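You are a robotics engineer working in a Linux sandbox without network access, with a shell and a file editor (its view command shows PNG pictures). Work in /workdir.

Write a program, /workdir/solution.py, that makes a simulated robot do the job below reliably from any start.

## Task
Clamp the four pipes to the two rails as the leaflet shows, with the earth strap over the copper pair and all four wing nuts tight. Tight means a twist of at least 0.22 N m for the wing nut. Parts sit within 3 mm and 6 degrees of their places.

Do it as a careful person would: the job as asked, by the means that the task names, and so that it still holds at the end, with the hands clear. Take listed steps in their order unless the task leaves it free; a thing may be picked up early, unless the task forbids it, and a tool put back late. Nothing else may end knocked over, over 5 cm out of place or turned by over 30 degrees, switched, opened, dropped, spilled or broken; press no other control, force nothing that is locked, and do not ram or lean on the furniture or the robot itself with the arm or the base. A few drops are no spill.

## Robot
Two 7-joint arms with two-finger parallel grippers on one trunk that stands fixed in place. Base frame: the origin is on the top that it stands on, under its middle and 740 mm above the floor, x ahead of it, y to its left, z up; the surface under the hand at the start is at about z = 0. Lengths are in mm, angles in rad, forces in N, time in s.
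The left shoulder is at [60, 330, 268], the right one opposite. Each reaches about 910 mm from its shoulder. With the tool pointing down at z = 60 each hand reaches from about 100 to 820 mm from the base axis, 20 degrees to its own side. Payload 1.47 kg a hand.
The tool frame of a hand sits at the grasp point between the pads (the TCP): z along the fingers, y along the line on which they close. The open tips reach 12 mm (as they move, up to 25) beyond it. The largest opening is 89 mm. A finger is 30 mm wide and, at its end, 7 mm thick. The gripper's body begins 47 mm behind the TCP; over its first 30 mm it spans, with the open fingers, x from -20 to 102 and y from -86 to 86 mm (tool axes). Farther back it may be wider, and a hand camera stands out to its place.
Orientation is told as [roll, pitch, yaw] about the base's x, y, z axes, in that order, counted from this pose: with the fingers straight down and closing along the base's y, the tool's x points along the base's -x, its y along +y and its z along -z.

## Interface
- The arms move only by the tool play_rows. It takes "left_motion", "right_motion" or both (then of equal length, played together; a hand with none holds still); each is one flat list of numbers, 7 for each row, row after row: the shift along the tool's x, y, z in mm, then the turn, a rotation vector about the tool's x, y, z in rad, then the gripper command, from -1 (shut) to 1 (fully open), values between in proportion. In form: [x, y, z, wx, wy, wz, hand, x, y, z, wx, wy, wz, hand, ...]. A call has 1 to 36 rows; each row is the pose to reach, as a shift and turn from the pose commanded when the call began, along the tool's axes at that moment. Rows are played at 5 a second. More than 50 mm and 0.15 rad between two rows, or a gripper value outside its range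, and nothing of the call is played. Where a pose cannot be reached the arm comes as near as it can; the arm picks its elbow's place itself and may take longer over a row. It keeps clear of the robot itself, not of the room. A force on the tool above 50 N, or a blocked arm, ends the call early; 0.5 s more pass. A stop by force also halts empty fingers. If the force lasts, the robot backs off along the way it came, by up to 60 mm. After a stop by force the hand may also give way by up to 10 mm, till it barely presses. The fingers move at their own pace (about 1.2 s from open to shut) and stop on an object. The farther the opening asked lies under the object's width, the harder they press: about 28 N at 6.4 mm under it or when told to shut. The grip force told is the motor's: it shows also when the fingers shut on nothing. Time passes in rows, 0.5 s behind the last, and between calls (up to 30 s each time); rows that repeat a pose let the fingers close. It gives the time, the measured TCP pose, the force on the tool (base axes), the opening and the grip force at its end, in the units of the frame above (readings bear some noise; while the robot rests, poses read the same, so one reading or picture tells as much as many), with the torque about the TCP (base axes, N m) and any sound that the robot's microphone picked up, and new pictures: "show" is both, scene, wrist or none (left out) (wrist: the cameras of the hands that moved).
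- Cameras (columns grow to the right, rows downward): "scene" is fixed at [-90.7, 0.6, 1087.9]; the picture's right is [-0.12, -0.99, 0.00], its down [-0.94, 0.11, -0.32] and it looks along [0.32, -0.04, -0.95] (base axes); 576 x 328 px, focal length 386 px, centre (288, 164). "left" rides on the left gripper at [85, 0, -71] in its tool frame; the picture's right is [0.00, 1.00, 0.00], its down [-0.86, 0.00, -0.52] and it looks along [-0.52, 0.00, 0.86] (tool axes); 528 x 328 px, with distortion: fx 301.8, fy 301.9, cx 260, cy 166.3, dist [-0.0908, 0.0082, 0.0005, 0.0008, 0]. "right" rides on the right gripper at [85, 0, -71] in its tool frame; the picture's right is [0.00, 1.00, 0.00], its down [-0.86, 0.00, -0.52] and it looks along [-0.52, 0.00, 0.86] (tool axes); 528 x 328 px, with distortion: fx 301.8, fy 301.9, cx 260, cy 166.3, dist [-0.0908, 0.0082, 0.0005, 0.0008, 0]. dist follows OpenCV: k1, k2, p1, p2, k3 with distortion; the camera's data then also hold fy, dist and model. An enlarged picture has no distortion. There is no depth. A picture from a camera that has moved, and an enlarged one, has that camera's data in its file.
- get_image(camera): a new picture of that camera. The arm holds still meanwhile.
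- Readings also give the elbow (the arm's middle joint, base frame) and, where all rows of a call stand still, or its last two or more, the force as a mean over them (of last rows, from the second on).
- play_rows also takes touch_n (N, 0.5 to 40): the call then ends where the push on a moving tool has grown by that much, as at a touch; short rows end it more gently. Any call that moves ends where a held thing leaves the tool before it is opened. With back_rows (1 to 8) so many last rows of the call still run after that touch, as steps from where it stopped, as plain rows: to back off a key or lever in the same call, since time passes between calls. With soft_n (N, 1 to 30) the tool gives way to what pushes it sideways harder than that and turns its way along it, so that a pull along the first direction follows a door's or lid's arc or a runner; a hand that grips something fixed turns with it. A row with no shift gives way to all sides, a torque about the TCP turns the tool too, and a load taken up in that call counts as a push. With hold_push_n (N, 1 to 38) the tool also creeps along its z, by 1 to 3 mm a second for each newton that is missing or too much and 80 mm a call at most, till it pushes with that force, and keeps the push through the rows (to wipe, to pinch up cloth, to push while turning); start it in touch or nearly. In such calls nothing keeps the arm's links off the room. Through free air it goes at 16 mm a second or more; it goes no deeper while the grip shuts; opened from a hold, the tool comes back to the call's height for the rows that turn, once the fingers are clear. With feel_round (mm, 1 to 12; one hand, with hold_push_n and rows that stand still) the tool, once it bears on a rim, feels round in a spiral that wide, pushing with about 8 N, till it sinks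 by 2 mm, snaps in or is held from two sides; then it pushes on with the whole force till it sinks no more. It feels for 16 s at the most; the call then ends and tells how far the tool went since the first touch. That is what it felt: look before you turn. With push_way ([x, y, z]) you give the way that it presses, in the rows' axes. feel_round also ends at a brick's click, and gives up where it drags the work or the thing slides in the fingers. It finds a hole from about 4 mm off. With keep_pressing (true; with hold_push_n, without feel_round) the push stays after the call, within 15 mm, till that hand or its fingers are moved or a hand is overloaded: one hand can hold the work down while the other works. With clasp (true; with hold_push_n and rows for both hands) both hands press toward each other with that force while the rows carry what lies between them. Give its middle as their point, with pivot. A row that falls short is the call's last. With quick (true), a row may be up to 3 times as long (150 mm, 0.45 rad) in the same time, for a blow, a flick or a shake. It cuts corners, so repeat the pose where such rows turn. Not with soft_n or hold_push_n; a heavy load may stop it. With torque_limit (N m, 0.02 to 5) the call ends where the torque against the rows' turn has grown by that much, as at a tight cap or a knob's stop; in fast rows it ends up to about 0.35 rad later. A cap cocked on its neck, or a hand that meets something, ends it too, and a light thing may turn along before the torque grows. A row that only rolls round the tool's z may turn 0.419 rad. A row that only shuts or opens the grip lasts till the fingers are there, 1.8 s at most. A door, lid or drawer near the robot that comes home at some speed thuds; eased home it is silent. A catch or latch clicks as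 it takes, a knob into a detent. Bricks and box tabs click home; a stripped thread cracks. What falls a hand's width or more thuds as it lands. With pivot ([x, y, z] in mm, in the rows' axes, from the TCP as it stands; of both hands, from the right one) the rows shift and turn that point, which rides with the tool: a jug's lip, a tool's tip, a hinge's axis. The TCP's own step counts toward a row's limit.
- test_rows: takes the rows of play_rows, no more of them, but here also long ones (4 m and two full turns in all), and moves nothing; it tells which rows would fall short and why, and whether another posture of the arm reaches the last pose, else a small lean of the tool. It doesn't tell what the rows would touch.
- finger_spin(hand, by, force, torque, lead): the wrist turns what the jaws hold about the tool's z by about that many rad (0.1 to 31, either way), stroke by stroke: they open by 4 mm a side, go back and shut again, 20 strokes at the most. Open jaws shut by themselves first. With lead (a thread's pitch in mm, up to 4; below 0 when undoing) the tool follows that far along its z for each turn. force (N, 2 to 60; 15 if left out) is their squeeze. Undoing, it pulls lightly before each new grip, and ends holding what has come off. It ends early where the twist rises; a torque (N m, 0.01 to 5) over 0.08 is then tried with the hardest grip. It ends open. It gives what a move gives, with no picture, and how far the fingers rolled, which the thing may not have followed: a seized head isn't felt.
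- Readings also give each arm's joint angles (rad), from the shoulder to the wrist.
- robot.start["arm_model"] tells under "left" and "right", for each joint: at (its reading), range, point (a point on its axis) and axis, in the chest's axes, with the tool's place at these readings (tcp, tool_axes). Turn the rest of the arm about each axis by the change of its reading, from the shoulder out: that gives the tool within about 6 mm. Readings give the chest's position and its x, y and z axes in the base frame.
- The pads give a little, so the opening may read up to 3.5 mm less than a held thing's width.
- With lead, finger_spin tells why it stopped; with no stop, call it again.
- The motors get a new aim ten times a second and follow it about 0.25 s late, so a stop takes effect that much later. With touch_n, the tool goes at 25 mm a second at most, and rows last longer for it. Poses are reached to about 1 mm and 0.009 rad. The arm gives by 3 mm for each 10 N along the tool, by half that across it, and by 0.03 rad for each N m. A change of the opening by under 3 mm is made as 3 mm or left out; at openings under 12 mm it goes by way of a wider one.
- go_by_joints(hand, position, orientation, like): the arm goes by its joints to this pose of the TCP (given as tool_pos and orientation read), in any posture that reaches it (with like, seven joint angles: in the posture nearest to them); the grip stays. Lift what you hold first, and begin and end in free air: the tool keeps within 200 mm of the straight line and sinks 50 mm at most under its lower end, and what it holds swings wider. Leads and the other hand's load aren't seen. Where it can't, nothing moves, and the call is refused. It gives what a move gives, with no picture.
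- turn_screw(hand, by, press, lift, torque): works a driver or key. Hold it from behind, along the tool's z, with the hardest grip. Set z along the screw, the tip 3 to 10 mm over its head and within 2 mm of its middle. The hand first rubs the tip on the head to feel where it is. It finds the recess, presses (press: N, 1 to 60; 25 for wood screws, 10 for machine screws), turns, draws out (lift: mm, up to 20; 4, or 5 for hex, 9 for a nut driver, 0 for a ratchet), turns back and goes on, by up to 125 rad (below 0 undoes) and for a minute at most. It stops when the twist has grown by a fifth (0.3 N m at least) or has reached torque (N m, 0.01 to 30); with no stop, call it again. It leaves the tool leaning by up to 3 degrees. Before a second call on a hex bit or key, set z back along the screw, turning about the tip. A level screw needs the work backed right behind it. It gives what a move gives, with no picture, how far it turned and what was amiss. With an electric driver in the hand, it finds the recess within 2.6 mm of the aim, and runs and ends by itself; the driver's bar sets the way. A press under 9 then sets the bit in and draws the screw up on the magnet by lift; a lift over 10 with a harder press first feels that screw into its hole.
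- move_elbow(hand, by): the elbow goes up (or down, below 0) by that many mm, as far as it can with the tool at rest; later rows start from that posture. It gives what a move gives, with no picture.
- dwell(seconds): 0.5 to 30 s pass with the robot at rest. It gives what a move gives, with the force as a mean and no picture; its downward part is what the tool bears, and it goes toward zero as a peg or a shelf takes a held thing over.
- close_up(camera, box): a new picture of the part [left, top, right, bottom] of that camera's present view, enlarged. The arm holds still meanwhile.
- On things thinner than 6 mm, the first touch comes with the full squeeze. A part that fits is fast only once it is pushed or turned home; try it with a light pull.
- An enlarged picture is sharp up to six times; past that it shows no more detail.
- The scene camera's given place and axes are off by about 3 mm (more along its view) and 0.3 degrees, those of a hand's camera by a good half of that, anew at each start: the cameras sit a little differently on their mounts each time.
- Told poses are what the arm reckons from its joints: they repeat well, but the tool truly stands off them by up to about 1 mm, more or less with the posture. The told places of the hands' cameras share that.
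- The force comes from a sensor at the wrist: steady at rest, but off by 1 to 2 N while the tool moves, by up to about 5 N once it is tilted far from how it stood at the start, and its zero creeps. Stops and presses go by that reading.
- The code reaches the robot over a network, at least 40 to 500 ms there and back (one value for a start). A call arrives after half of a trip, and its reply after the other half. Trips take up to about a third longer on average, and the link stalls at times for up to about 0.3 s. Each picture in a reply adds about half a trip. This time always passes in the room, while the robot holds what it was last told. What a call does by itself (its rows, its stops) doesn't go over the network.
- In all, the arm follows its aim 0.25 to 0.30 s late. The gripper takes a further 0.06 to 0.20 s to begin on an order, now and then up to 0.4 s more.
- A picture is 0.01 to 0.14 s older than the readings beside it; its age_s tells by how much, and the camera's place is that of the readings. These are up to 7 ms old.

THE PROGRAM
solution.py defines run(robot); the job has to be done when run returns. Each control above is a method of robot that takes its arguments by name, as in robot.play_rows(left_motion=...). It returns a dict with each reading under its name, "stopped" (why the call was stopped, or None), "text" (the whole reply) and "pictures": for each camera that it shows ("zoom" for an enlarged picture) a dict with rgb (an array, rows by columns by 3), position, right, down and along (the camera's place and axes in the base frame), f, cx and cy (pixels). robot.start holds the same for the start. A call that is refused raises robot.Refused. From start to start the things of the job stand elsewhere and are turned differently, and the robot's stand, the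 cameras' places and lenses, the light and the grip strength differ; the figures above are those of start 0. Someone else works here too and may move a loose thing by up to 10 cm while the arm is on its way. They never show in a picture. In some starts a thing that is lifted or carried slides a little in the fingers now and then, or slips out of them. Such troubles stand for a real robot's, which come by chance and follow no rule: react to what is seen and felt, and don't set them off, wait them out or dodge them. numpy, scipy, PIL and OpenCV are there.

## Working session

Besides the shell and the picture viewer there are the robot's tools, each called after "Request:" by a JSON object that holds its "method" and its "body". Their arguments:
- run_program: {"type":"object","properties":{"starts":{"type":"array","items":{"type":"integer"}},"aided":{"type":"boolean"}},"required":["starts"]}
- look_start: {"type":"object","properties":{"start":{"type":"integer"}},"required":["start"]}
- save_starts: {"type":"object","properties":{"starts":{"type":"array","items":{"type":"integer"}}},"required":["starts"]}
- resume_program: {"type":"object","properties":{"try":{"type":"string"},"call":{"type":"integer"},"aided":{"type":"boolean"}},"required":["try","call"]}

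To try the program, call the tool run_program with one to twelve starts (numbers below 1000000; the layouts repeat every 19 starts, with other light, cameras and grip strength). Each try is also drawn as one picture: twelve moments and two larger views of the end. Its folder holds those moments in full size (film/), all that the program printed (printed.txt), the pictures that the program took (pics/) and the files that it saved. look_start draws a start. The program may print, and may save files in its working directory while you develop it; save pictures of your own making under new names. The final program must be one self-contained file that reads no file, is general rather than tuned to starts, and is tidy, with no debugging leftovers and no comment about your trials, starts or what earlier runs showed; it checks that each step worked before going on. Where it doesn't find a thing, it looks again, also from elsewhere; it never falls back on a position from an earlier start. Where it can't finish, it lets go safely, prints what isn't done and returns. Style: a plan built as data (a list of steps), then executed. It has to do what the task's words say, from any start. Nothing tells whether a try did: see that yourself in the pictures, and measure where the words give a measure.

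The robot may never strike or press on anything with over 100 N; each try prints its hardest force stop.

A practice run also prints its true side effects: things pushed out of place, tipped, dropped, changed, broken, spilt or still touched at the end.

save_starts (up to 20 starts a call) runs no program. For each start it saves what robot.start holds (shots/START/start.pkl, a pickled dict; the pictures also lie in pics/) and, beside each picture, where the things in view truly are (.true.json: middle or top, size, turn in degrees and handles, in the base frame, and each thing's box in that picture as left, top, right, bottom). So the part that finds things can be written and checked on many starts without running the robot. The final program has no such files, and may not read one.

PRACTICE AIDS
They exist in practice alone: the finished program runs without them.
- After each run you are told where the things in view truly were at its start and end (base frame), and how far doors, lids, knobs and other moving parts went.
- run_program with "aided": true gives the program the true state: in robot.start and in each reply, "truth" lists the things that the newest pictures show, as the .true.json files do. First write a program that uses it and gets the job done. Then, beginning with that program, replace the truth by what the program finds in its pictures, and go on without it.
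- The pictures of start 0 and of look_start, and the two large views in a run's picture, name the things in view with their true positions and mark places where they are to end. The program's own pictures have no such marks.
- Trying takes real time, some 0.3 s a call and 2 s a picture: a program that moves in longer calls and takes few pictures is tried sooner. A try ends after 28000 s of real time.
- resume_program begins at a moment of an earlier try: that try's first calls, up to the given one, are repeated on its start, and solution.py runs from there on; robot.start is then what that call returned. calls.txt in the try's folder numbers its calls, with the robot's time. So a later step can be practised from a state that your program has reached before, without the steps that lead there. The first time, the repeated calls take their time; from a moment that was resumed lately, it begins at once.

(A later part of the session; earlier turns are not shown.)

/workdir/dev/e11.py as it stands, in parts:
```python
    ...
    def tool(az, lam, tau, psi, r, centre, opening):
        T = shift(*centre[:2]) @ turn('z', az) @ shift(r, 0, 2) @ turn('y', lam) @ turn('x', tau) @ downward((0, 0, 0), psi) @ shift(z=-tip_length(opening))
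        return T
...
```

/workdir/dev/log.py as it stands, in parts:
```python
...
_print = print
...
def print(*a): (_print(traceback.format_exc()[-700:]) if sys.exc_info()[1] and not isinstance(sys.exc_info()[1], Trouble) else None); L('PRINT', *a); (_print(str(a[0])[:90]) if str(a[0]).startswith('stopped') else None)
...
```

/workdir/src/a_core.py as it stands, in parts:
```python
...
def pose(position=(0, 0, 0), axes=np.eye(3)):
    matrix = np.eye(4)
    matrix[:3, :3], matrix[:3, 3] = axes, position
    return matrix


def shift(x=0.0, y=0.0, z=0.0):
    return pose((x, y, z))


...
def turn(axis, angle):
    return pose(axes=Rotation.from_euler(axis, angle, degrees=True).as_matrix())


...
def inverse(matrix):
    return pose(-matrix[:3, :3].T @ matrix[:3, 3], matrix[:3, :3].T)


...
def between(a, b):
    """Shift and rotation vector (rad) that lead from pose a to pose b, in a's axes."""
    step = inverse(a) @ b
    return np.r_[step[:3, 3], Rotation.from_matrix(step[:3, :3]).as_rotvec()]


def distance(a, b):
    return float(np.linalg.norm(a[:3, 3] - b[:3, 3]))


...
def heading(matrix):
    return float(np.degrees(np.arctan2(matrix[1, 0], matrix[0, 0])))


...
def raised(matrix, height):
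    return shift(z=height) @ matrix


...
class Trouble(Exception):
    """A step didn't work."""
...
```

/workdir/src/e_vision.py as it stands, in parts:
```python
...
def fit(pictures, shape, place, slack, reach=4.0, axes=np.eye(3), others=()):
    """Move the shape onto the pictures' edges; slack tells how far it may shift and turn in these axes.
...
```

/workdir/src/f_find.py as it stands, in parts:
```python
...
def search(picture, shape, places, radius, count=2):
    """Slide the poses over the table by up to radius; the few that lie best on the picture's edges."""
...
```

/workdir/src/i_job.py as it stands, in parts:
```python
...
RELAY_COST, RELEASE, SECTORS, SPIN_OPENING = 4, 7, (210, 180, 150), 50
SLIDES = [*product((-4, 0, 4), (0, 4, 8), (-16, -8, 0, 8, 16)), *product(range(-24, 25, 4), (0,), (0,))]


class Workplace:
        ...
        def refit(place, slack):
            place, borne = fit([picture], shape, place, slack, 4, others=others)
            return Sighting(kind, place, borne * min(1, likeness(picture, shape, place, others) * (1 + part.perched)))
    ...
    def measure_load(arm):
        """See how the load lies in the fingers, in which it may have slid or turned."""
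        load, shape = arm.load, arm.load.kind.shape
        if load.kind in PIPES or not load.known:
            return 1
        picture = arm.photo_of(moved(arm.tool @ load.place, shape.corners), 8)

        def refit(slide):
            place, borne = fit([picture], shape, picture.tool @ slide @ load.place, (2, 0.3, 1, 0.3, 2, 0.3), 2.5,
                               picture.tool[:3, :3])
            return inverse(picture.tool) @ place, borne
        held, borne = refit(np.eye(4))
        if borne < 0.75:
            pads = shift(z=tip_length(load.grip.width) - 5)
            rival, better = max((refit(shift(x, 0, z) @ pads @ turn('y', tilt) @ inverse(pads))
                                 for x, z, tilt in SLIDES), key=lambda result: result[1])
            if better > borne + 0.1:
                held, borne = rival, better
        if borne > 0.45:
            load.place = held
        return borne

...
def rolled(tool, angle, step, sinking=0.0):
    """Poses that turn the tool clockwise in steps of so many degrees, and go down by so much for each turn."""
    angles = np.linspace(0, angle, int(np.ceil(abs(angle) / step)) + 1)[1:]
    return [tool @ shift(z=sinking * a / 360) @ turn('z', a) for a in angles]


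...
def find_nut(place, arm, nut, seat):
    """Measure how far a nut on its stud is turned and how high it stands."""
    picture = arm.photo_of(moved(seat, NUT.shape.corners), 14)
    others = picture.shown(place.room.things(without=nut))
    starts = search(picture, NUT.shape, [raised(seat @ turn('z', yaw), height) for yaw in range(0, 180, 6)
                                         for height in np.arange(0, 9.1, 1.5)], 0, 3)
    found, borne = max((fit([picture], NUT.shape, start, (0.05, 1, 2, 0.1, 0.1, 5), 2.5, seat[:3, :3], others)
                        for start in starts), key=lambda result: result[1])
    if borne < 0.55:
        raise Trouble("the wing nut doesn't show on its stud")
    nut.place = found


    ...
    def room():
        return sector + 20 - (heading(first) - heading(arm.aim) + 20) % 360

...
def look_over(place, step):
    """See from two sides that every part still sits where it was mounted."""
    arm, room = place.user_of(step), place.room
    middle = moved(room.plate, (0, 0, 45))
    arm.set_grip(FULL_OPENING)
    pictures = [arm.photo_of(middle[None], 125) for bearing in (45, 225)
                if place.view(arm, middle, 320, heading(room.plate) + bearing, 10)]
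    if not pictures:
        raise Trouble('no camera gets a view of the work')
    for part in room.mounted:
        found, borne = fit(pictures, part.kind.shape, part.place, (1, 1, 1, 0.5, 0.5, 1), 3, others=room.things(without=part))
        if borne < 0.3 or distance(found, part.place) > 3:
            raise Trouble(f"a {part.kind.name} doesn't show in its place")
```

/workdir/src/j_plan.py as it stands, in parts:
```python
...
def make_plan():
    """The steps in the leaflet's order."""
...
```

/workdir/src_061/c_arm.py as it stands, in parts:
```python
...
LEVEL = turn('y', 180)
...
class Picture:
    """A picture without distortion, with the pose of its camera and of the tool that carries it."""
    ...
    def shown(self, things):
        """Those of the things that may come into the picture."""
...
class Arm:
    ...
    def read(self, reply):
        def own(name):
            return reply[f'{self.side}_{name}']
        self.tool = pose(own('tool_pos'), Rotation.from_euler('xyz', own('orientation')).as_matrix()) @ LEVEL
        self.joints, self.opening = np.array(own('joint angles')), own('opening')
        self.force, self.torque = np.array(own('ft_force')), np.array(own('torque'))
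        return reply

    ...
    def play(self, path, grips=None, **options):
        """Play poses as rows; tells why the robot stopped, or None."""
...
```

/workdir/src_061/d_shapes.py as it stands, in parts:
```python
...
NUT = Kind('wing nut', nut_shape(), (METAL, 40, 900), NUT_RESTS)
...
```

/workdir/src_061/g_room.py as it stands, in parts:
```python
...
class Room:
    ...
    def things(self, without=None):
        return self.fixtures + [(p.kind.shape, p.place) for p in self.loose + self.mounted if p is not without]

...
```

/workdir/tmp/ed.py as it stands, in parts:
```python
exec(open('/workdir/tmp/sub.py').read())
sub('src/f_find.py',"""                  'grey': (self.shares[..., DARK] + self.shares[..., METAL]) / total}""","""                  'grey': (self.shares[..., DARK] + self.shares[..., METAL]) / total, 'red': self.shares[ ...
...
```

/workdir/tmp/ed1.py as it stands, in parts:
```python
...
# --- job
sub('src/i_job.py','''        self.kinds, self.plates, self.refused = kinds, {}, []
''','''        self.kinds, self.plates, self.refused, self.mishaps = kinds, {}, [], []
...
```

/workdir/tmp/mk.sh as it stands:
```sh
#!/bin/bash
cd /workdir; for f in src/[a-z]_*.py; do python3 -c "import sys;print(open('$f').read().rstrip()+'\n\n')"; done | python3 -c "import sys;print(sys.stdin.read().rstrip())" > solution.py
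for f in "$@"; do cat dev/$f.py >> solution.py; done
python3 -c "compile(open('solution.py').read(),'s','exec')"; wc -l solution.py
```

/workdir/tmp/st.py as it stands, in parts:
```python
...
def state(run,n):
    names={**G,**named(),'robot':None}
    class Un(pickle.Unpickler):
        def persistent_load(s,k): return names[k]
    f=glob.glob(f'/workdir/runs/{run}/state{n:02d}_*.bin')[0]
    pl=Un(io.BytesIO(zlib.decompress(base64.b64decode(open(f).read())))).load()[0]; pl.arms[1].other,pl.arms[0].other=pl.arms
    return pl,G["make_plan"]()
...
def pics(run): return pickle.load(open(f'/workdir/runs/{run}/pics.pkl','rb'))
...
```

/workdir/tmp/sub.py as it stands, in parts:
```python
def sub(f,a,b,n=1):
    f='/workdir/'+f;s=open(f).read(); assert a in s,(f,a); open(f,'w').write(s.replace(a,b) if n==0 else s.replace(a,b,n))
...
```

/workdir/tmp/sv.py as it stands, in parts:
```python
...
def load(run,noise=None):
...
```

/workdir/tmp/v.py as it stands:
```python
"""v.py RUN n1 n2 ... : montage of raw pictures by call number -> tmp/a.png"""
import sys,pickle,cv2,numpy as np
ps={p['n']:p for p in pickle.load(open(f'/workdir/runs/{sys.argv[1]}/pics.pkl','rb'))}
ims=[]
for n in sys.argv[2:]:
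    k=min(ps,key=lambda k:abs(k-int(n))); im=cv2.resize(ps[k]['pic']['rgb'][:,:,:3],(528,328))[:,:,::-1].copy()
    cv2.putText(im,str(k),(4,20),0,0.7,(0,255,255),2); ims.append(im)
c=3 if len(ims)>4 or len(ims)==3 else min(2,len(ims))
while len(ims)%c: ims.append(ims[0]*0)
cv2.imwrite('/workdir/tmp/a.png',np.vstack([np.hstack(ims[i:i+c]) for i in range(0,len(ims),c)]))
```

View /workdir/tmp/a.png

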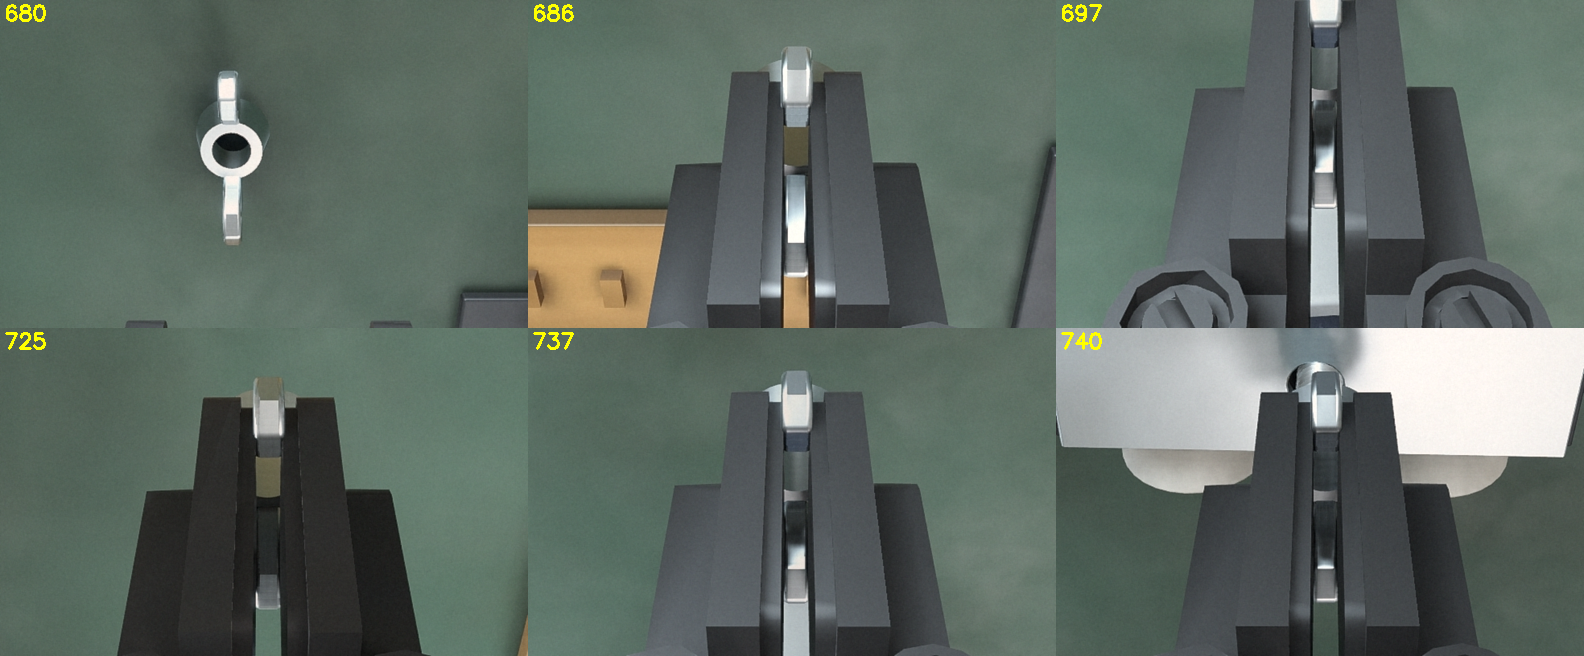

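```bash
cd /workdir; python3 - <<'EOF'
import re,glob,numpy as np
n=0
for f in sorted(glob.glob('runs/05[3-9]*/log.txt')+glob.glob('runs/06*/log.txt')):
    last=''
    L=open(f).read().split('\n')
    for i,l in enumerate(L):
        if 'PICK' in l: last=re.search(r'PICK (.*?) (left|right) w (\S+)',l).group(1,3)
        m=re.search(r'load \[([^\]]*)\] borne (\S+)',l)
        if m:
            n+=1; v=np.array([float(x) for x in m[1].split()])
            if np.abs(v[:3]).max()>3.5 or np.abs(v[3:]).max()>5:
                nxt=next((k for k in L[i:] if 'PRINT' in k or 'SET DOWN' in k),'')
                print(f.split('/')[1],last,l[:70],'|',nxt[:110])
print(n)
EOF
```

```text
053_start0 ('wing nut', '4') [971|639]   load [23.  -0.1 -0.5  0.   0.4 -0. ] borne 0.75 w4.1  | [993|655] PRINT wing nut on the far small top: the wing nut doesn't catch the thread
053_start1 ('small saddle', '30.0') [119|82]   load [-0.3  0.  -4.3 -0.   0.5 -0.1] borne 1.00 w30.0  | [131|90] PRINT done: small saddle on the near rail
053_start1 ('wing nut', '31.7') [327|234]   load [-3.7 -0.5  2.8 10.   0.1 11.3] borne 0.60 w31.6  | [341|244] SET DOWN [400.5 -50.2   6.7]
053_start1 ('wing nut', '4') [1120|755]   load [-22.6  -0.   -0.5   0.   -0.9  -0.1] borne 0.78 w4. | [1142|773] PRINT done: wing nut on the far small top
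053_start1 ('wing nut', '4') [1129|767]   load [22.   0.3 -0.4 -0.  -0.5 -0. ] borne 0.76 w4.0  | [1142|773] PRINT done: wing nut on the far small top
053_start10 ('wing nut', '4') [1094|819]   load [ 1.7 -0.1 -3.7  0.  -0.5 -0.1] borne 0.74 w4.0  | [1110|827] PRINT done: wing nut on the near large top
053_start15 ('wing nut', '4') [901|668]   load [23.6  0.  -0.2 -0.   1.  -0.1] borne 0.78 w4.0  | [901|668] PRINT wing nut on the far small top: the right hand doesn't get to the seat
053_start15 ('wing nut', '4') [1243|864]   load [23.6  0.  -0.1 -0.   0.8 -0.1] borne 0.76 w4.0  | [1243|864] PRINT wing nut on the near large top: the right hand doesn't get to the seat
059_start41 ('small top', '30.0') [733|523]   load [ 5.   0.2 -2.   0.1 -5.7 -0.3] borne 0.72 w30.1  | [748|534] SET DOWN [558.9 329.8  38. ]
059_start47 ('small saddle', '30.0') [115|82]   load [ 0.3  0.  -3.9  0.  -0.2  0. ] borne 0.99 w30.1  | [125|89] PRINT done: small saddle on the near rail
059_start47 ('wing nut', '4') [1127|799]   load [-4.2 -0.1  0.9  0.  17.6 -0. ] borne 0.73 w4.0  | [1152|804] PRINT wing nut on the near small top: the wing nut doesn't catch the thread
061_start19 ('small saddle', '30.0') [474|294]   load [-0.8 -0.3 -4.4  0.1  0.2 -0. ] borne 0.51 w30.1  | [474|294] PRINT RIGHTED small saddle 0 14
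062_start115 ('large top', '30.0') [595|471]   load [-0.3  0.1 -4.3 -0.1  0.3  0.3] borne 0.71 w29.9  | [625|481] PRINT done: large top on the near rail
062_start115 ('wing nut', '4') [1218|830]   load [22.8 -0.1 -0.2 -0.   0.5 -0. ] borne 0.78 w4.1  | [1218|830] PRINT wing nut on the near large top: the left hand doesn't get to the seat
062_start115 ('wing nut', '4') [1483|964]   load [-0.3  0.1 -4.1 -0.   0.2 -0. ] borne 0.84 w4.1  | [1487|967] PRINT wing nut on the far large top: the wing nut slipped out of the fingers
062_start115 ('wing nut', '4') [1725|1083]   load [-0.7 -0.  -4.1  0.   0.6 -0. ] borne 0.74 w4.1  | [1738|1089] PRINT done: wing nut on the far large top
062_start116 ('wing nut', '4') [1283|822]   load [-3.5 -0.2 -4.   0.  -0.6  0. ] borne 0.76 w3.9  | [1301|837] PRINT wing nut on the far large top: the wing nut doesn't catch the thread
062_start116 ('wing nut', '4') [1290|833]   load [-0.7 -0.  -0.3 -0.  -8.8 -0. ] borne 0.74 w3.9  | [1301|837] PRINT wing nut on the far large top: the wing nut doesn't catch the thread
062_start120 ('large top', '30.0') [906|579]   load [-4.5  0.1  0.6 -0.   0.9  0. ] borne 0.91 w30.0  | [918|586] PRINT done: large top on the near rail
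063_start127 ('wing nut', '4') [783|583]   load [-21.4   0.3   0.3  -0.   -0.1   0. ] borne 0.65 w4.0 | [794|587] PRINT wing nut on the near small top: the wing nut doesn't catch the thread
063_start130 ('wing nut', '4') [742|559]   load [ 2.9 -0.  -3.9 -0.  -0.8  0.1] borne 0.74 w4.0  | [760|564] PRINT done: wing nut on the near small top
063_start132 ('large saddle', '30.0') [261|202]   load [-0.   0.1 -4.1 -0.1  0.7  0. ] borne 0.95 w30.0  | [272|209] PRINT done: large saddle on the far rail
064_start133 ('small saddle', '30.0') [181|118]   load [ 0.4  0.  -4.5  0.1 -0.8 -0. ] borne 0.90 w29.9  | [185|123] PRINT done: small saddle on the far rail
064_start135 ('small top', '30.0') [889|616]   load [ 0.3 -0.1 -4.2 -0.   0.   0. ] borne 0.93 w29.9  | [899|623] PRINT done: small top on the far rail
064_start140 ('wing nut', '4') [1079|686]   load [15.2 -0.  -0.5 -0.   0.5 -0.1] borne 0.74 w4.1  | [1098|701] PRINT wing nut on the near large top: the wing nut doesn't catch the thread
064_start140 ('wing nut', '4') [1086|697]   load [ 7.5  0.1  0.1 -0.   0.8 -0.1] borne 0.80 w4.1  | [1098|701] PRINT wing nut on the near large top: the wing nut doesn't catch the thread
1812
```

```bash
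cd /workdir/tmp; python3 v.py 064_start128 660 690 695 703; grep -c "doesn't show on its stud" ../runs/06[2-4]*/log.txt | grep -v ":0"
```

```text
../runs/062_start116/log.txt:1
../runs/064_start128/log.txt:1
```

View /workdir/tmp/a.png

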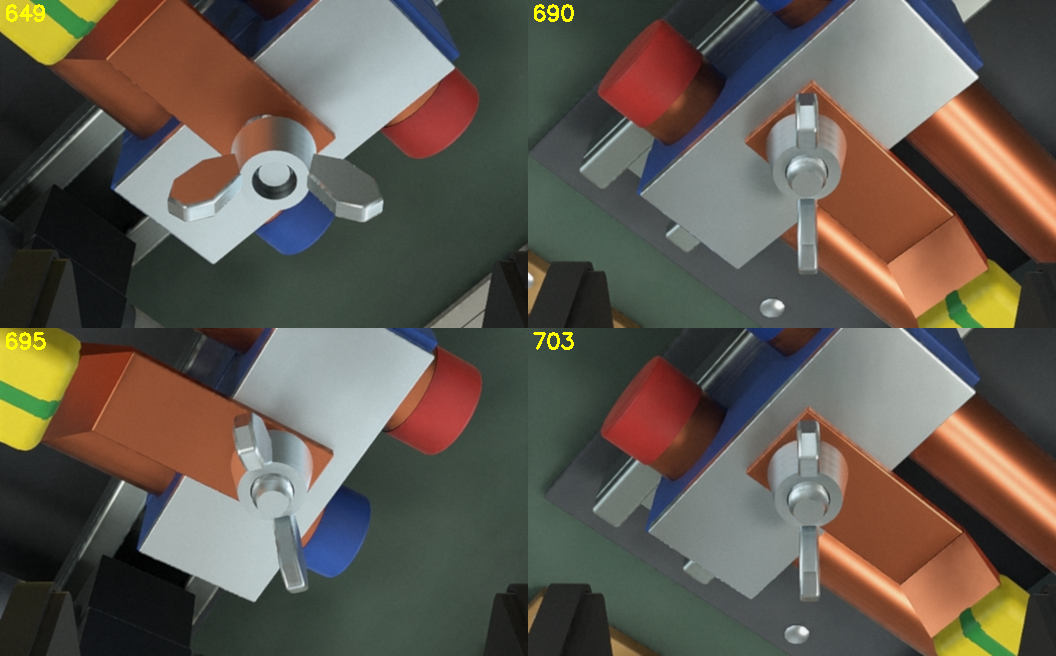

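```bash
cd /workdir/tmp; grep -n "doesn't show on its stud" ../runs/062_start116/log.txt; cat > t47.py <<'EOF'
from sv import *
import os
out=[]
for d in sorted(glob.glob('/workdir/runs/06[2-4]_*')):
    run=d.split('/')[-1]
    try: place,plan=state(run,22)
    except Exception: continue
    t=open(d+'/log.txt').read()
    ns=[int(n) for n in re.findall(r'\|(\d+)\]   nut ',t)]+[int(n) for n in re.findall(r"\|(\d+)\] PRINT.*doesn't show on its stud",t)]
    ps={p['n']:p for p in pics(run)}
    arms={a.side:a for a in place.arms}
    for n in sorted(ns):
        p=ps[n]; pic=Picture(p['pic'],p['opening'],p['mount'])
        seats=[place.plates[arms[p['side']]]@s.seat for s in plan if s.kind is NUT]
        seat=min(seats,key=lambda s:distance(s,pic.tool)); seat=pose(seat[:3,3],pic.tool[:3,:3])@LEVEL
        out.append(dict(run=run,n=n,pic=p['pic'],opening=p['opening'],mount=p['mount'],seat=seat,others=[(m.kind.name,m.place) for m in place.room.mounted if m.kind is not NUT],plate=place.room.plate))
pickle.dump(out,open('nuts.pkl','wb')); print(len(out))
EOF
python3 t47.py
cat > t48.py <<'EOF'
from sv import *
from multiprocessing import Pool
K={s.kind.name:s.kind for s in make_plan() if s.kind}
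D=pickle.load(open('nuts.pkl','rb'))
def old(picture,seat,others):
    starts = search(picture, NUT.shape, [raised(seat @ turn('z', yaw), height) for yaw in range(0, 180, 6) for height in np.arange(0, 9.1, 1.5)], 0, 3)
    return max((fit([picture], NUT.shape, start, (0.05, 1, 2, 0.1, 0.1, 5), 2.5, seat[:3, :3], others) for start in starts), key=lambda result: result[1])
def new(picture,seat,others):
    starts = search(picture, NUT.shape, [seat @ shift(0, y, z) @ turn('z', yaw) for y, z, yaw in product((-1.5,0,1.5), np.arange(-3, 9.1, 1.5), range(0, 180, 6))], 0, 3)
    return max((fit([picture], NUT.shape, start, (0.05, 1, 2, 0.1, 0.1, 5), 2.5, seat[:3, :3], others) for start in starts), key=lambda result: result[1])
def one(i):
    d=D[i]; pic=Picture(d['pic'],d['opening'],d['mount']); others=pic.shown([(K[k].shape,p) for k,p in d['others']])
    r=[]
    for f in (old,new):
        T,b=f(pic,d['seat'],others); r.append((b,*between(d['seat'],T)[1:3],heading(inverse(d['seat'])@T)%180))
    return np.ravel(r)
with Pool(2) as p: R=np.array(p.map(one,range(len(D))))
np.set_printoptions(precision=2)
print(np.quantile(R[:,0],[0,.01,.05,.2,.5]),np.quantile(R[:,4],[0,.01,.05,.2,.5]))
for d,r in zip(D,R):
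    if r[0]<0.68 or r[4]<0.68 or abs(r[2]-r[6])>1: print(d['run'],d['n'],r)
print(np.histogram(R[:,6],np.arange(-4,12)))
EOF
OMP_NUM_THREADS=1 python3 t48.py
```

```text
269:[1212|772] PRINT wing nut on the near large top tight: the wing nut doesn't show on its stud
228
[0.34 0.55 0.67 0.73 0.78] [0.61 0.63 0.69 0.74 0.79]
062_start114 828 [ 0.62 -0.18 -1.46  0.65  0.61 -0.19 -1.52  0.65]
062_start116 772 [  0.55   0.97  -0.91 179.43   0.75   1.4   -0.99   0.95]
062_start117 701 [ 0.67  0.16 -2.5   0.91  0.71  0.18 -2.87  0.84]
062_start117 875 [ 0.55  0.32 -1.94  1.29  0.67  0.36 -3.04  1.24]
062_start123 612 [ 0.66  0.72 -2.05  1.76  0.64  0.72 -2.1   1.76]
063_start129 940 [ 0.69 -0.02 -1.67  1.    0.64 -0.01 -1.71  0.95]
063_start130 776 [ 0.65  0.24 -1.81  1.29  0.68  0.23 -1.92  1.27]
063_start131 875 [ 0.64 -0.53 -1.67  0.42  0.63 -0.51 -2.04  0.39]
063_start132 610 [ 0.61 -0.63 -1.76  1.29  0.62 -0.63 -1.84  1.3 ]
063_start132 1144 [ 0.66  0.41 -1.76  0.5   0.69  0.43 -2.07  0.49]
064_start128 811 [  0.34   0.74  -0.46 179.06   0.73   1.19  -2.63   0.53]
064_start136 866 [ 0.66 -0.39 -1.78  0.9   0.66 -0.4  -2.03  0.95]
064_start138 962 [ 0.55  0.61 -1.1   0.78  0.74  0.69 -2.91  1.26]
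064_start141 538 [ 0.6   0.14 -2.18  0.84  0.67  0.15 -2.87  0.8 ]
064_start141 789 [ 0.68  0.06 -2.4   1.75  0.71  0.05 -2.94  1.76]
(array([ 1, 19, 47, 42,  6,  1,  0,  0,  6, 22, 32, 35, 16,  1,  0]), array([-4, -3, -2, -1,  0,  1,  2,  3,  4,  5,  6,  7,  8,  9, 10, 11]))
```

```bash
cd /workdir; cat > /tmp/e.py <<'EOF'
exec(open('/workdir/tmp/sub.py').read())
f='src/i_job.py'
sub(f,'''    starts = search(picture, NUT.shape, [raised(seat @ turn('z', yaw), height) for yaw in range(0, 180, 6)
                                         for height in np.arange(0, 9.1, 1.5)], 0, 3)
''','''    starts = search(picture, NUT.shape, [seat @ shift(0, y, z) @ turn('z', yaw) for y, z, yaw in product(
        (-1.5, 0, 1.5), np.arange(-3, 9.1, 1.5), range(0, 180, 6))], 0, 3)
''')
sub(f,'''    if borne < 0.55:
        raise Trouble("the wing nut doesn't show on its stud")''','''    if borne < 0.5:
        raise Trouble("the wing nut doesn't show on its stud")''')
sub(f,'''SLIDES = [*product((-4, 0, 4), (0, 4, 8), (-16, -8, 0, 8, 16)), *product(range(-24, 25, 4), (0,), (0,))]
''','''SLIDES = list(product((-4, 0, 4), (0, 4, 8), (-16, -8, 0, 8, 16)))
LONG_SLIDES = [(x, 0, 0) for x in range(-24, 25, 4) if abs(x) > 4]
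''')
sub(f,'''            rival, better = max((refit(shift(x, 0, z) @ pads @ turn('y', tilt) @ inverse(pads))
                                 for x, z, tilt in SLIDES), key=lambda result: result[1])
''','''            slides = SLIDES if load.kind is NUT else SLIDES + LONG_SLIDES
            rival, better = max((refit(shift(x, 0, z) @ pads @ turn('y', tilt) @ inverse(pads))
                                 for x, z, tilt in slides), key=lambda result: result[1])
''')
sub(f,'''    for part in room.mounted:
        found, borne = fit(pictures, part.kind.shape, part.place, (1, 1, 1, 0.5, 0.5, 1), 3, others=room.things(without=part))
        if borne < 0.3 or distance(found, part.place) > 3:
            raise Trouble(f"a {part.kind.name} doesn't show in its place")''','''    fits = [fit(pictures, part.kind.shape, part.place, (1, 1, 1, 0.5, 0.5, 1), 3, others=room.things(without=part))
            for part in room.mounted]
    shifts = np.array([(found - part.place)[:3, 3] for part, (found, _) in zip(room.mounted, fits)])
    for part, (_, borne), offset in zip(room.mounted, fits, shifts - np.median(shifts, 0)):
        if borne < 0.25 or np.linalg.norm(offset) > 3:
            raise Trouble(f"a {part.kind.name} doesn't show in its place")''')
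EOF
python3 /tmp/e.py; tmp/mk.sh log; cat src/h_grasp.py
```

```text
2591 solution.py
# ---------------------------------------------------------------------------------------------
# Choosing grasps and places to put things down
# ---------------------------------------------------------------------------------------------


@dataclass(eq=False)
class Grip:
    """A way to pinch a part, in the part's axes.

    The finger tips go as far as bite below its top; at least overlap of the pads must bear on it.
    A touchy grip suffers more when the hand leans.
    """
    across: tuple
    width: float
    bite: float
    overlap: float
    spare: float = 16
    slides: tuple = (0,)
    centre: tuple = None
    cost: float = 0.0
    touchy: float = 1.0

    @property
    def opening(self):
        return min(FULL_OPENING, self.width + self.spare)

    def middle(self, kind):
        return kind.shape.middle if self.centre is None else np.array(self.centre)


def block_grips(kind, bite):
    length, width, height = kind.shape.high - kind.shape.low
    grips = [Grip((0, 1, 0), width, bite, 7, slides=(0, 16, -16)), Grip((0, 0, 1), height, 14, 7)]
    return grips + [Grip((1, 0, 0), length, bite, 7, cost=2.5)] * int(length < 80)


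def pipe_grips(radius):
    return [Grip((0, 1, 0), 2 * radius, radius + 6, 5, spare=9, slides=(0, 20, -20))]


WING_FLATS = Grip((0, 1, 0), 4, 9.5, 7, spare=20)
WING_TIPS = Grip((1, 0, 0), 39, 17, 2.5, spare=9, slides=(0, 7, -7), centre=(0, 0, 19.5), touchy=2.7)
FINGER_BACK, FINGER_EDGES = (Grip((0, 1, 0), width, 17, 0, spare=0) for width in (0, 15))
GRIPS = {
    SMALL_SADDLE: block_grips(SMALL_SADDLE, 14), LARGE_SADDLE: block_grips(LARGE_SADDLE, 16),
    SMALL_TOP: block_grips(SMALL_TOP, 9.5), LARGE_TOP: block_grips(LARGE_TOP, 10),
    HOT_PIPE: pipe_grips(11), COLD_PIPE: pipe_grips(11), WASTE_PIPE: pipe_grips(16),
    STRAP: [Grip((0, 1, 0), 22, 13, 7, slides=(0, 10, -10)), Grip((0, 0, 1), 12, 13, 7, centre=(0, 0, 14))],
    NUT: [WING_FLATS, WING_TIPS, Grip((0, 0, 1), 21, 17, 2, spare=10, slides=(0, 5, -5), cost=10),
          *(Grip((side * 0.66, 0, -0.75), 31.7, 17, 2, 9, (0, 7, -7), (-side * 3.3, 0, 11.2), 6) for side in (1, -1))]}
PITCHES, ROLLS = (0, 10, -10, 20, -20, 30, -30, 45, -45), (0, 10, -10, 20, -20, 30, -30)
PUSHERS = [*product([FINGER_BACK], (90, -90), (0, -15)), *product([FINGER_EDGES], (0, 180), (0, 15, 30))]
PUSH_GAP, PUSH_LOSS = 5, 15
LOOK_RAY = np.array([-np.sin(np.radians(25)), 0, np.cos(np.radians(25))])


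@dataclass(eq=False)
class Grasp:
    """The tool's pose at a part, and either the part's pose in the shut fingers or the way it is pushed."""
    grip: Grip
    tool: np.ndarray
    held: np.ndarray
    cost: float
    push: tuple = (0, 0, 0)
    arm: Arm = None
    posture: np.ndarray = None
    direct: bool = False

    @property
    def before(self):
        return self.tool @ shift(z=-self.grip.bite - 18)

    @property
    def path(self):
        poses = self.arm.aim, self.before, self.tool, shift(*self.push) @ self.tool
        return [step for start, goal in zip(poses, poses[1:]) for step in self.arm.line(goal, start=start)]


@dataclass(eq=False)
class Load:
    """What a hand holds, with its pose in the tool, which is a guess if it turned as the fingers shut."""
    kind: Kind
    place: np.ndarray
    grip: Grip
    known: bool = True


def plain_hold(kind):
    """A part as it lies in the fingers when it was taken upright, from straight above."""
    grip = GRIPS[kind][0]
    return Load(kind, inverse(downward((0, 0, kind.shape.high[2] - grip.bite + tip_length(grip.width)), 0)), grip)


def look_pose(tool, shape, place):
    """A tool pose, turned like the given one, from which the camera has the whole part in view."""
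    seen = CAMERA[:3, 3] + max(190, 2.7 * shape.radius) * LOOK_RAY
    return pose(moved(place, shape.middle) - tool[:3, :3] @ seen, tool[:3, :3])


def overlaps(tools, part, grip):
    """How far the pads reach over the part, on the side where it is least; below 0 if they meet a wider piece of it."""
    points = part.kind.shape.points
    outward = (points - grip.middle(part.kind)) @ grip.across
    local = moved(np.linalg.inv(tools) @ part.place, points)
    depths = np.where(np.abs(local[..., 0]) < 14.5, tip_length(grip.width) - local[..., 2], -9)
    blocked = depths[:, np.abs(outward) > grip.width / 2 + 2].max(1, initial=0) > 4
    return np.where(blocked, -9, np.minimum(*(depths[:, side * outward > grip.width / 2 - 1.2].max(1) for side in (1, -1))))


def pinched(tool, part, grip):
    """The part's pose in the tool, once the pads have turned it square and brought it to the middle."""
    held = inverse(tool) @ part.place
    centre, across = moved(held, grip.middle(part.kind)), held[:3, :3] @ grip.across
    axis = np.cross(across, (0, np.sign(across[1]), 0))
    return nudge(np.r_[centre * (1, 0, 1), unit(axis) * np.arcsin(np.linalg.norm(axis))]) @ shift(*-centre) @ held


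def scoops(nut):
    """Level grips across a wing nut in any direction, for narrow places; it turns as the fingers shut."""
    shape = nut.kind.shape
    for bearing in range(0, 180, 12):
        across = turn('z', bearing)[:3, 0] @ nut.place[:3, :3]
        along = (shape.points - shape.middle) @ across
        yield Grip(across, round(np.ptp(along)), 17, 2, 7, (0, 4, -4, 8, -8),
                   shape.middle + across * (along.max() + along.min()) / 2, 16)


def grasps(space, part):
    """The grasps at which the hand has room, whichever arm takes them."""
    points, found = moved(part.place, part.kind.shape.points), []
    for grip in (*GRIPS[part.kind], *(scoops(part) if part.kind is NUT and part.perched else ())):
        across = part.place[:3, :3] @ grip.across
        slope = np.degrees(np.arcsin(across[2].clip(-1, 1)))
        choices = np.array([choice for choice in product((0, 180), grip.slides, PITCHES, ROLLS)
                            if abs(choice[3] - slope) < 27])
        if not len(choices):
            continue
        frame = shift(*moved(part.place, grip.middle(part.kind))[:2]) @ turn('z', np.degrees(np.arctan2(-across[0], across[1])))
        along = moved(inverse(frame), points)[:, 0]
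        tops = {slide: min(points[:, 2].max(), points[np.abs(along - slide) < 14.5, 2].max(initial=0) + 1)
                for slide in grip.slides}
        deep = shift(z=grip.bite / 2 - tip_length(grip.width))
        tools = np.array([frame @ shift(slide, 0, tops[slide] - grip.bite / 2) @ turn('x', roll)
                          @ downward((0, 0, 0), flip, pitch) @ deep for flip, slide, pitch, roll in choices])
        askew = np.abs(choices[:, 3] - (slope - np.clip(slope, -12, 12)))
        costs = grip.cost + np.abs(choices) @ (0, 1 / 14, grip.touchy / 12, grip.touchy / 10) + 0.3 * grip.touchy * askew
        best = np.full(len(choices), np.inf)
        lifts = np.zeros(len(choices))
        for margin, tightness in ((4, 0), (2, 1), (0, 7)):
            lift = np.maximum(0, 0.8 - space.headroom(tools, finger_points(grip.opening, grip.width), margin))
            lifted = np.array([raised(tool, height) for tool, height in zip(tools, lift)])
            overlap = overlaps(lifted, part, grip)
            cost = np.where(overlap >= grip.overlap, costs + tightness + 3 * grip.overlap / overlap.clip(1), np.inf)
            lifts, best = np.where(cost < best, lift, lifts), np.minimum(cost, best)
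        for i in np.flatnonzero(np.isfinite(best)):
            tool = raised(tools[i], lifts[i])
            found.append(Grasp(grip, tool, pinched(tool, part, grip), best[i]))
    return found


def awkwardness(space, arms, outlines):
    """A cost for how hard a part is to take from each of these places, given as the corners of the part."""
    middles = outlines.mean(1)
    cramped = sum(cost * (space.ground(outlines, margin).max(1) > height)
                  for margin, height, cost in ((8, 0, 4), (18, 0, 3), (30, 20, 3), (60, 40, 3)))
    radii = np.min([[arm.radius(middle) for middle in middles] for arm in arms], 0)
    return (cramped + np.interp(radii, (70, 100, 150, 200, 260, 560, 700), (40, 16, 7, 3, 0, 0, 6))
            + np.interp(middles[:, 0], (0, 120), (8, 0)))


def push_cost(part):
    """The least that it costs to push a part and then to take it."""
    return 8 if part.place[2, 2] > 0.9 else 13 if part.kind is NUT else 21


def pushers(height):
    """Ways to set the fingers against a part of this height that lies ahead along x; with their grips and costs."""
    for (grip, flip, ahead), aside in product(PUSHERS, range(-45, 46, 15)):
        axes = turn('y', ahead) @ turn('x', aside) @ downward((0, 0, 0), flip)
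        x, y, z = moved(axes, finger_points(grip.width, grip.width)).T
        front, side = x[z < z.min() + height + 3].max(), y[z < z.min() + 7].mean()
        for off in (0, 6, -6) if not aside else (0, -4 * np.sign(aside)):
            cost = (ahead / 17) ** 2 + abs(aside) / 10 + abs(off) / 2
            yield grip, shift(-PUSH_GAP - front, off - side, 1.5 - z.min()) @ axes, cost


def pushes(space, arms, part):
    """Strokes of the fingers that slide a part along the table to where it is easier to take."""
    corners = moved(part.place, part.kind.shape.points[::2])
    bottom, height = corners[:, 2].min(), np.ptp(corners[:, 2])
    lengths, settings, found = np.arange(0, 191, 10), list(pushers(height)), []
    for bearing in heading(part.place) + np.arange(0, 360, 15):
        frame = shift(*part.middle[:2]) @ turn('z', bearing)
        slides = lengths[:, None] * frame[:3, 0]
        sunk = (space.ground(corners + slides[:, None]) > corners[:, 2] + 1).mean(1)
        free = np.cumprod(sunk < sunk[0] + 0.02) > 0
        awkward = awkwardness(space, arms, corners + np.maximum(0, lengths - PUSH_LOSS)[:, None, None] * frame[:3, 0])
        astray = np.max([awkwardness(space, arms, corners + (slides + side * frame[:3, 1])[:, None]) for side in (20, -20)], 0)
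        costs = (push_cost(part) + awkward + 10 * (awkward > awkward[0] - 3) + lengths / 150
                 + np.maximum.accumulate((astray - awkward[0]).clip(0) * (lengths > 10)) / 4)
        costs = np.where(lengths < 40, np.inf, costs)[free]
        rear = frame @ shift(moved(inverse(frame), corners)[:, 0].min(), 0, bottom)
        for grip, setting, cost in settings if np.isfinite(costs).any() else ():
            tool, tips = rear @ setting, finger_points(grip.width, grip.width)
            if space.headroom(tool, tips, 2) < 1.5 - 0.3 * height:
                continue
            path = np.array([shift(*slide) @ tool for slide in slides[free]])
            lifts = np.maximum.accumulate(np.maximum(0, 1.5 - space.headroom(path, tips, 2)))
            able = (lifts < 0.3 * height) & (space.headroom(path, body_points(grip.width), 6) > 3)
            totals = np.where(np.cumprod(able), costs + lifts / 2 + cost, np.inf)
            found += [Grasp(grip, raised(tool, lifts[i]), None, totals[i], slides[i] + PUSH_GAP * frame[:3, 0])
                      for i in {totals[:count].argmin() for count in (6, 11, 20)} if np.isfinite(totals[i])]
    return found


def strain(arm, joints, opening):
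    """A cost for postures that are far folded or stretched, near the end of the wrist's roll, or near a column."""
    wrists = moved(arm.chain.forward(joints)[0], [(0, 0, -WRIST_LENGTH)])[:, 0]
    radii = np.linalg.norm(wrists[:, :2] - arm.chain.shoulder[:2], axis=1)
    return (np.interp(radii, (190, 260, 560, 700), (1.5, 0, 0, 2)) + np.interp(abs(joints[:, 6]), (1.6, 3), (0, 1))
            + np.interp(self_gaps(arm.chain, joints, opening), (-3, 6, 40), (3, 1, 0)) + 2 * abs(turned_over(joints)))


def within_reach(arm, space, part, options):
    """Those of the grasps that this arm can look at and come to, with the arm's strain in their cost."""
    kept = []
    for grip in {option.grip for option in options}:
        some = [option for option in options if option.grip is grip]
        tools = np.array([option.tool for option in some])
        looks = np.array([look_pose(tool, part.kind.shape, part.place) for tool in tools])
        joints, able = space.reach(arm, tools, grip.opening, 0, 0.5)
        for back in (12, 30, 55):
            able &= space.fits_hand(tools @ shift(z=-back), grip.opening, 0, 0.5)
        able[able] = space.reach(arm, looks[able], grip.opening, 6, 8, joints[able])[1]
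        if some[0].held is None:
            ends = np.array([shift(*option.push) @ option.tool for option in some])
            able[able] = space.reach(arm, ends[able], grip.opening, 0, 0.5, joints[able])[1]
        costs = strain(arm, joints, grip.opening)
        kept += [replace(some[i], arm=arm, posture=joints[i], cost=some[i].cost + costs[i]) for i in np.flatnonzero(able)]
    return kept


def righting(kind, place):
    """Turns in which a part may be put down, with a cost for how far from upright it then lies.

    A part that is let go tipped falls over by itself.
    """
    def either_way(axis, angle, cost):
        return [(turn(axis, side * angle), cost) for side in (1, -1)]

    as_it_is = pose(axes=settled(kind, place)[:3, :3])
    if kind is NUT:
        upright = [way for tip in (0, 24, 28, 32, 36, 40) for way in either_way('x', tip, max(0, tip - 30) / 5)]
        return [*upright, *either_way('x', 100, 8), (as_it_is, 12)]
    ways = [(np.eye(4), 0), (as_it_is, 16)]
    if kind is STRAP:
        ways += [way for tip, cost in ((30, 2), (34, 3), (38, 4), (126, 9)) for way in either_way('x', tip, cost)]
    elif kind not in PIPES and abs(place[2, 0]) < 0.7:
        ways += either_way('y', 90, 8)
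    return ways


def set_down_pose(load, rest):
    """The tool's pose when the load is over the origin, in this turn and as low as the hand can open; and its height."""
    place, grip = rest @ shift(*-load.kind.shape.middle), load.grip
    tool = raised(place, -moved(place, load.kind.shape.corners)[:, 2].min()) @ inverse(load.place)
    height = max(0, 3 - moved(tool, body_points(grip.opening))[:, 2].min(),
                 -0.5 - moved(tool, finger_points(grip.opening, grip.width))[:, 2].min())
    return raised(tool, height), height


def ways_down(load, place):
    """Tool poses that put a load, which was taken in this pose, on the table at the origin; the cheapest first."""
    ways = [(cost, *set_down_pose(load, rest)) for rest, cost in righting(load.kind, place)]
    ways = [(cost + height / 4 + max(0, lean(tool) - 45) / 30, tool) for cost, tool, height in ways
            if lean(tool) < 73 and height <= (0 if load.kind is NUT and cost < 8 else 15)]
    return sorted(ways, key=lambda way: way[0])


def set_down_poses(arm, space, tool, user):
    """That tool pose at free spots which the user arm reaches well, the best first."""
    load = arm.load
    spots = lattice((160, 560), span(720, arm.chain.shoulder[1]), (0, 0), 40)
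    spots = spots[(space.ground(spots, load.kind.shape.radius + 36) == 0) & (np.abs(spots[:, 1]) < 1000)]
    costs = np.array([np.interp(user.radius(spot), (150, 300, 520, 700), (9, 0, 0, 4))
                      + np.interp(arm.radius(spot), (150, 300, 520, 700), (5, 0, 0, 2))
                      + np.interp(spot[0], (160, 320), (3, 0))
                      + np.linalg.norm(spot - arm.aim[:3, 3]) / 400 for spot in spots])
    best = np.argsort(costs)[:30]
    tools = np.array([shift(*spots[i]) @ turn('z', yaw) @ tool for i in best for yaw in range(0, 360, 30)])
    joints, able = space.reach(arm, [raised(tool, 6) for tool in tools], load.grip.opening, 12, 3)
    costs = np.repeat(costs[best], 12) + strain(arm, joints, load.grip.opening) + np.abs(joints - arm.joints).sum(1) / 7
    costs += np.interp(np.abs(joints[:, 6]), (0.4, 0.7), (1, 0))
    return [tools[i] for i in np.argsort(costs) if able[i]]
```

```bash
cd /workdir; cat tmp/res.sh; ls runs/064_start136/state2*; cat dev/e20.py | head -30
```

```text
#!/bin/bash
# tmp/res.sh RUN NN [extra [count]]: append resume from state NN of that run; prints the call number
f=$(ls /workdir/runs/$1/state$2_*.bin); echo "_resume('$(cat $f)', ${3:-0}, ${4:-99})" >> /workdir/solution.py; echo call $(basename $f .bin | cut -d_ -f2)
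runs/064_start136/state20_771.bin
runs/064_start136/state21_823.bin
runs/064_start136/state22_866.bin
runs/064_start136/state23_877.bin
# parts let fall on the mat in odd turns, then righted
import random
def _run(robot):
    rnd=random.Random(str(robot.start['left_joint angles'])+str(robot.start['pictures']['scene']['position']))
    plan=make_plan(); place=Workplace(robot,[s.kind for s in plan if s.fetch]); place.survey()
    def fetch(step,part=None):
        place.refused,place.detours,missing=[],Counter(),None
        for n in range(7):
            try:
                if missing: m,missing=missing,None; place.search(m.kind,m.near)
                arm=next((a for a in place.arms if a.load),None)
                if not arm:
                    mine=[p for p in place.known(step.kind) if not any(np.linalg.norm(p.middle-o)<12 for o in untouched)]
                    g=place.take(step,mine[0] if mine else place.choose(step)); arm=g.arm
                    if g.direct: return arm,n
                if arm.load: place.set_down(arm,place.user_of(step)); place.detours['relay']+=1
            except Trouble as t:
                print('trouble',t); missing=t if isinstance(t,Missing) else None
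        raise Trouble('not righted')
    for kind,roll in CASES:
        step=next(s for s in plan if s.kind is kind)
        untouched=[]
        try: arm,_=fetch(step)
        except Trouble: continue
        untouched=[p.middle for p in place.known(kind)]
        tool=downward((0,0,75),0)@turn('x',roll*rnd.choice((1,-1)))
        for tt in set_down_poses(arm,place.room.space(),raised(tool,-0),arm):
            if place.move(arm,tt): break
        arm.load=None; arm.set_grip(min(88,arm.opening+30)); arm.go(raised(arm.aim,80))
        place.search(kind,tt[:3,3]); t0=_S['clock']
```

```bash
cd /workdir; cat > dev/e21.py <<'EOF'
# re-grip the tight nuts and record torque against angle
def turn_down(arm, first, sector, height, idle):
    out=[]; a0=heading(arm.tool)
    arm.play([arm.aim]*3); out.append(f'{a0-heading(arm.tool):.1f}:{arm.torque[2]-idle:.2f}')
    for _ in range(14):
        arm.play(rolled(arm.aim, 1.5, 1.5) * 3); out.append(f'{(a0-heading(arm.tool)+180)%360-180:.1f}:{arm.torque[2]-idle:.2f}')
        if arm.torque[2]-idle>0.42: break
    _print('RAMP',' '.join(out))
_mp=make_plan
def make_plan():
    p=_mp(); return p+[s for s in p if s.work is tighten]
EOF
tmp/mk.sh log e21; tmp/res.sh 064_start136 23
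```

```text
2602 solution.py
call 877
```

Request:
{"method": "resume_program", "body": {"try": "064_start136", "call": 877}}

```text
start 136: the program ran to its end; ended at 1939 s after 761 calls; force stops 5, the hardest at 76 N; side effects: pc upper2 is still touched; picture: runs/065_start136/film.png
truly, at the start (base frame, mm): small clamp saddle middle [361.0, -427.0, 11.0], turned -91.0 degrees; hot copper pipe middle [340.0, 203.0, 17.0], turned -90.0 degrees; small clamp saddle middle [178.0, -170.0, 11.0], turned -100.0 degrees; small clamp top middle [474.0, -243.0, 11.0], turned -82.0 degrees; cold copper pipe middle [340.0, 253.0, 17.0], turned -90.0 degrees; large clamp saddle middle [208.0, -319.0, 14.0], turned 15.0 degrees; large clamp top middle [543.0, -322.0, 13.0], turned -77.0 degrees; waste pipe middle [340.0, 308.0, 22.0], turned -90.0 degrees; large clamp saddle middle [179.0, -456.0, 14.0], turned 165.0 degrees; large clamp top middle [439.0, -400.0, 13.0], turned 132.0 degrees; waste pipe middle [340.0, 369.0, 22.0], turned -90.0 degrees; earth strap middle [72.0, 144.0, 10.0], turned -104.0 degrees; wing nut middle [444.0, 159.0, 7.0], turned 16.0 degrees; wing nut middle [199.0, -78.0, 7.0], turned -53.0 degrees; wing nut middle [473.0, -126.0, 7.0], turned 43.0 degrees; leaflet middle [635.0, -10.0, 133.0], turned -82.0 degrees
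truly, at the end (base frame, mm): small clamp saddle middle [275.0, 53.0, 32.0], turned 90.0 degrees; small clamp top middle [404.0, 52.0, 53.0], turned 89.0 degrees; hot copper pipe middle [341.0, 73.0, 43.0], turned -91.0 degrees; small clamp saddle middle [346.0, -45.0, 19.0], turned 89.0 degrees; small clamp top middle [275.0, 53.0, 53.0], turned -91.0 degrees; cold copper pipe middle [339.0, 31.0, 43.0], turned -91.0 degrees; large clamp saddle middle [405.0, -66.0, 35.0], turned -90.0 degrees; large clamp top middle [276.0, -65.0, 61.0], turned 89.0 degrees; waste pipe middle [339.0, -92.0, 48.0], turned -90.0 degrees; large clamp saddle middle [276.0, -65.0, 35.0], turned 90.0 degrees; large clamp top middle [406.0, -66.0, 62.0], turned -90.0 degrees; waste pipe middle [341.0, -40.0, 49.0], turned -90.0 degrees; earth strap middle [339.0, 52.0, 74.0], turned 179.0 degrees; wing nut middle [275.0, 52.0, 77.0], turned -94.0 degrees; wing nut middle [275.0, -66.0, 85.0], turned -48.0 degrees; wing nut middle [405.0, 52.0, 77.0], turned 95.0 degrees
stopped: gave up after 20 attempts
end 1938.6 945
```

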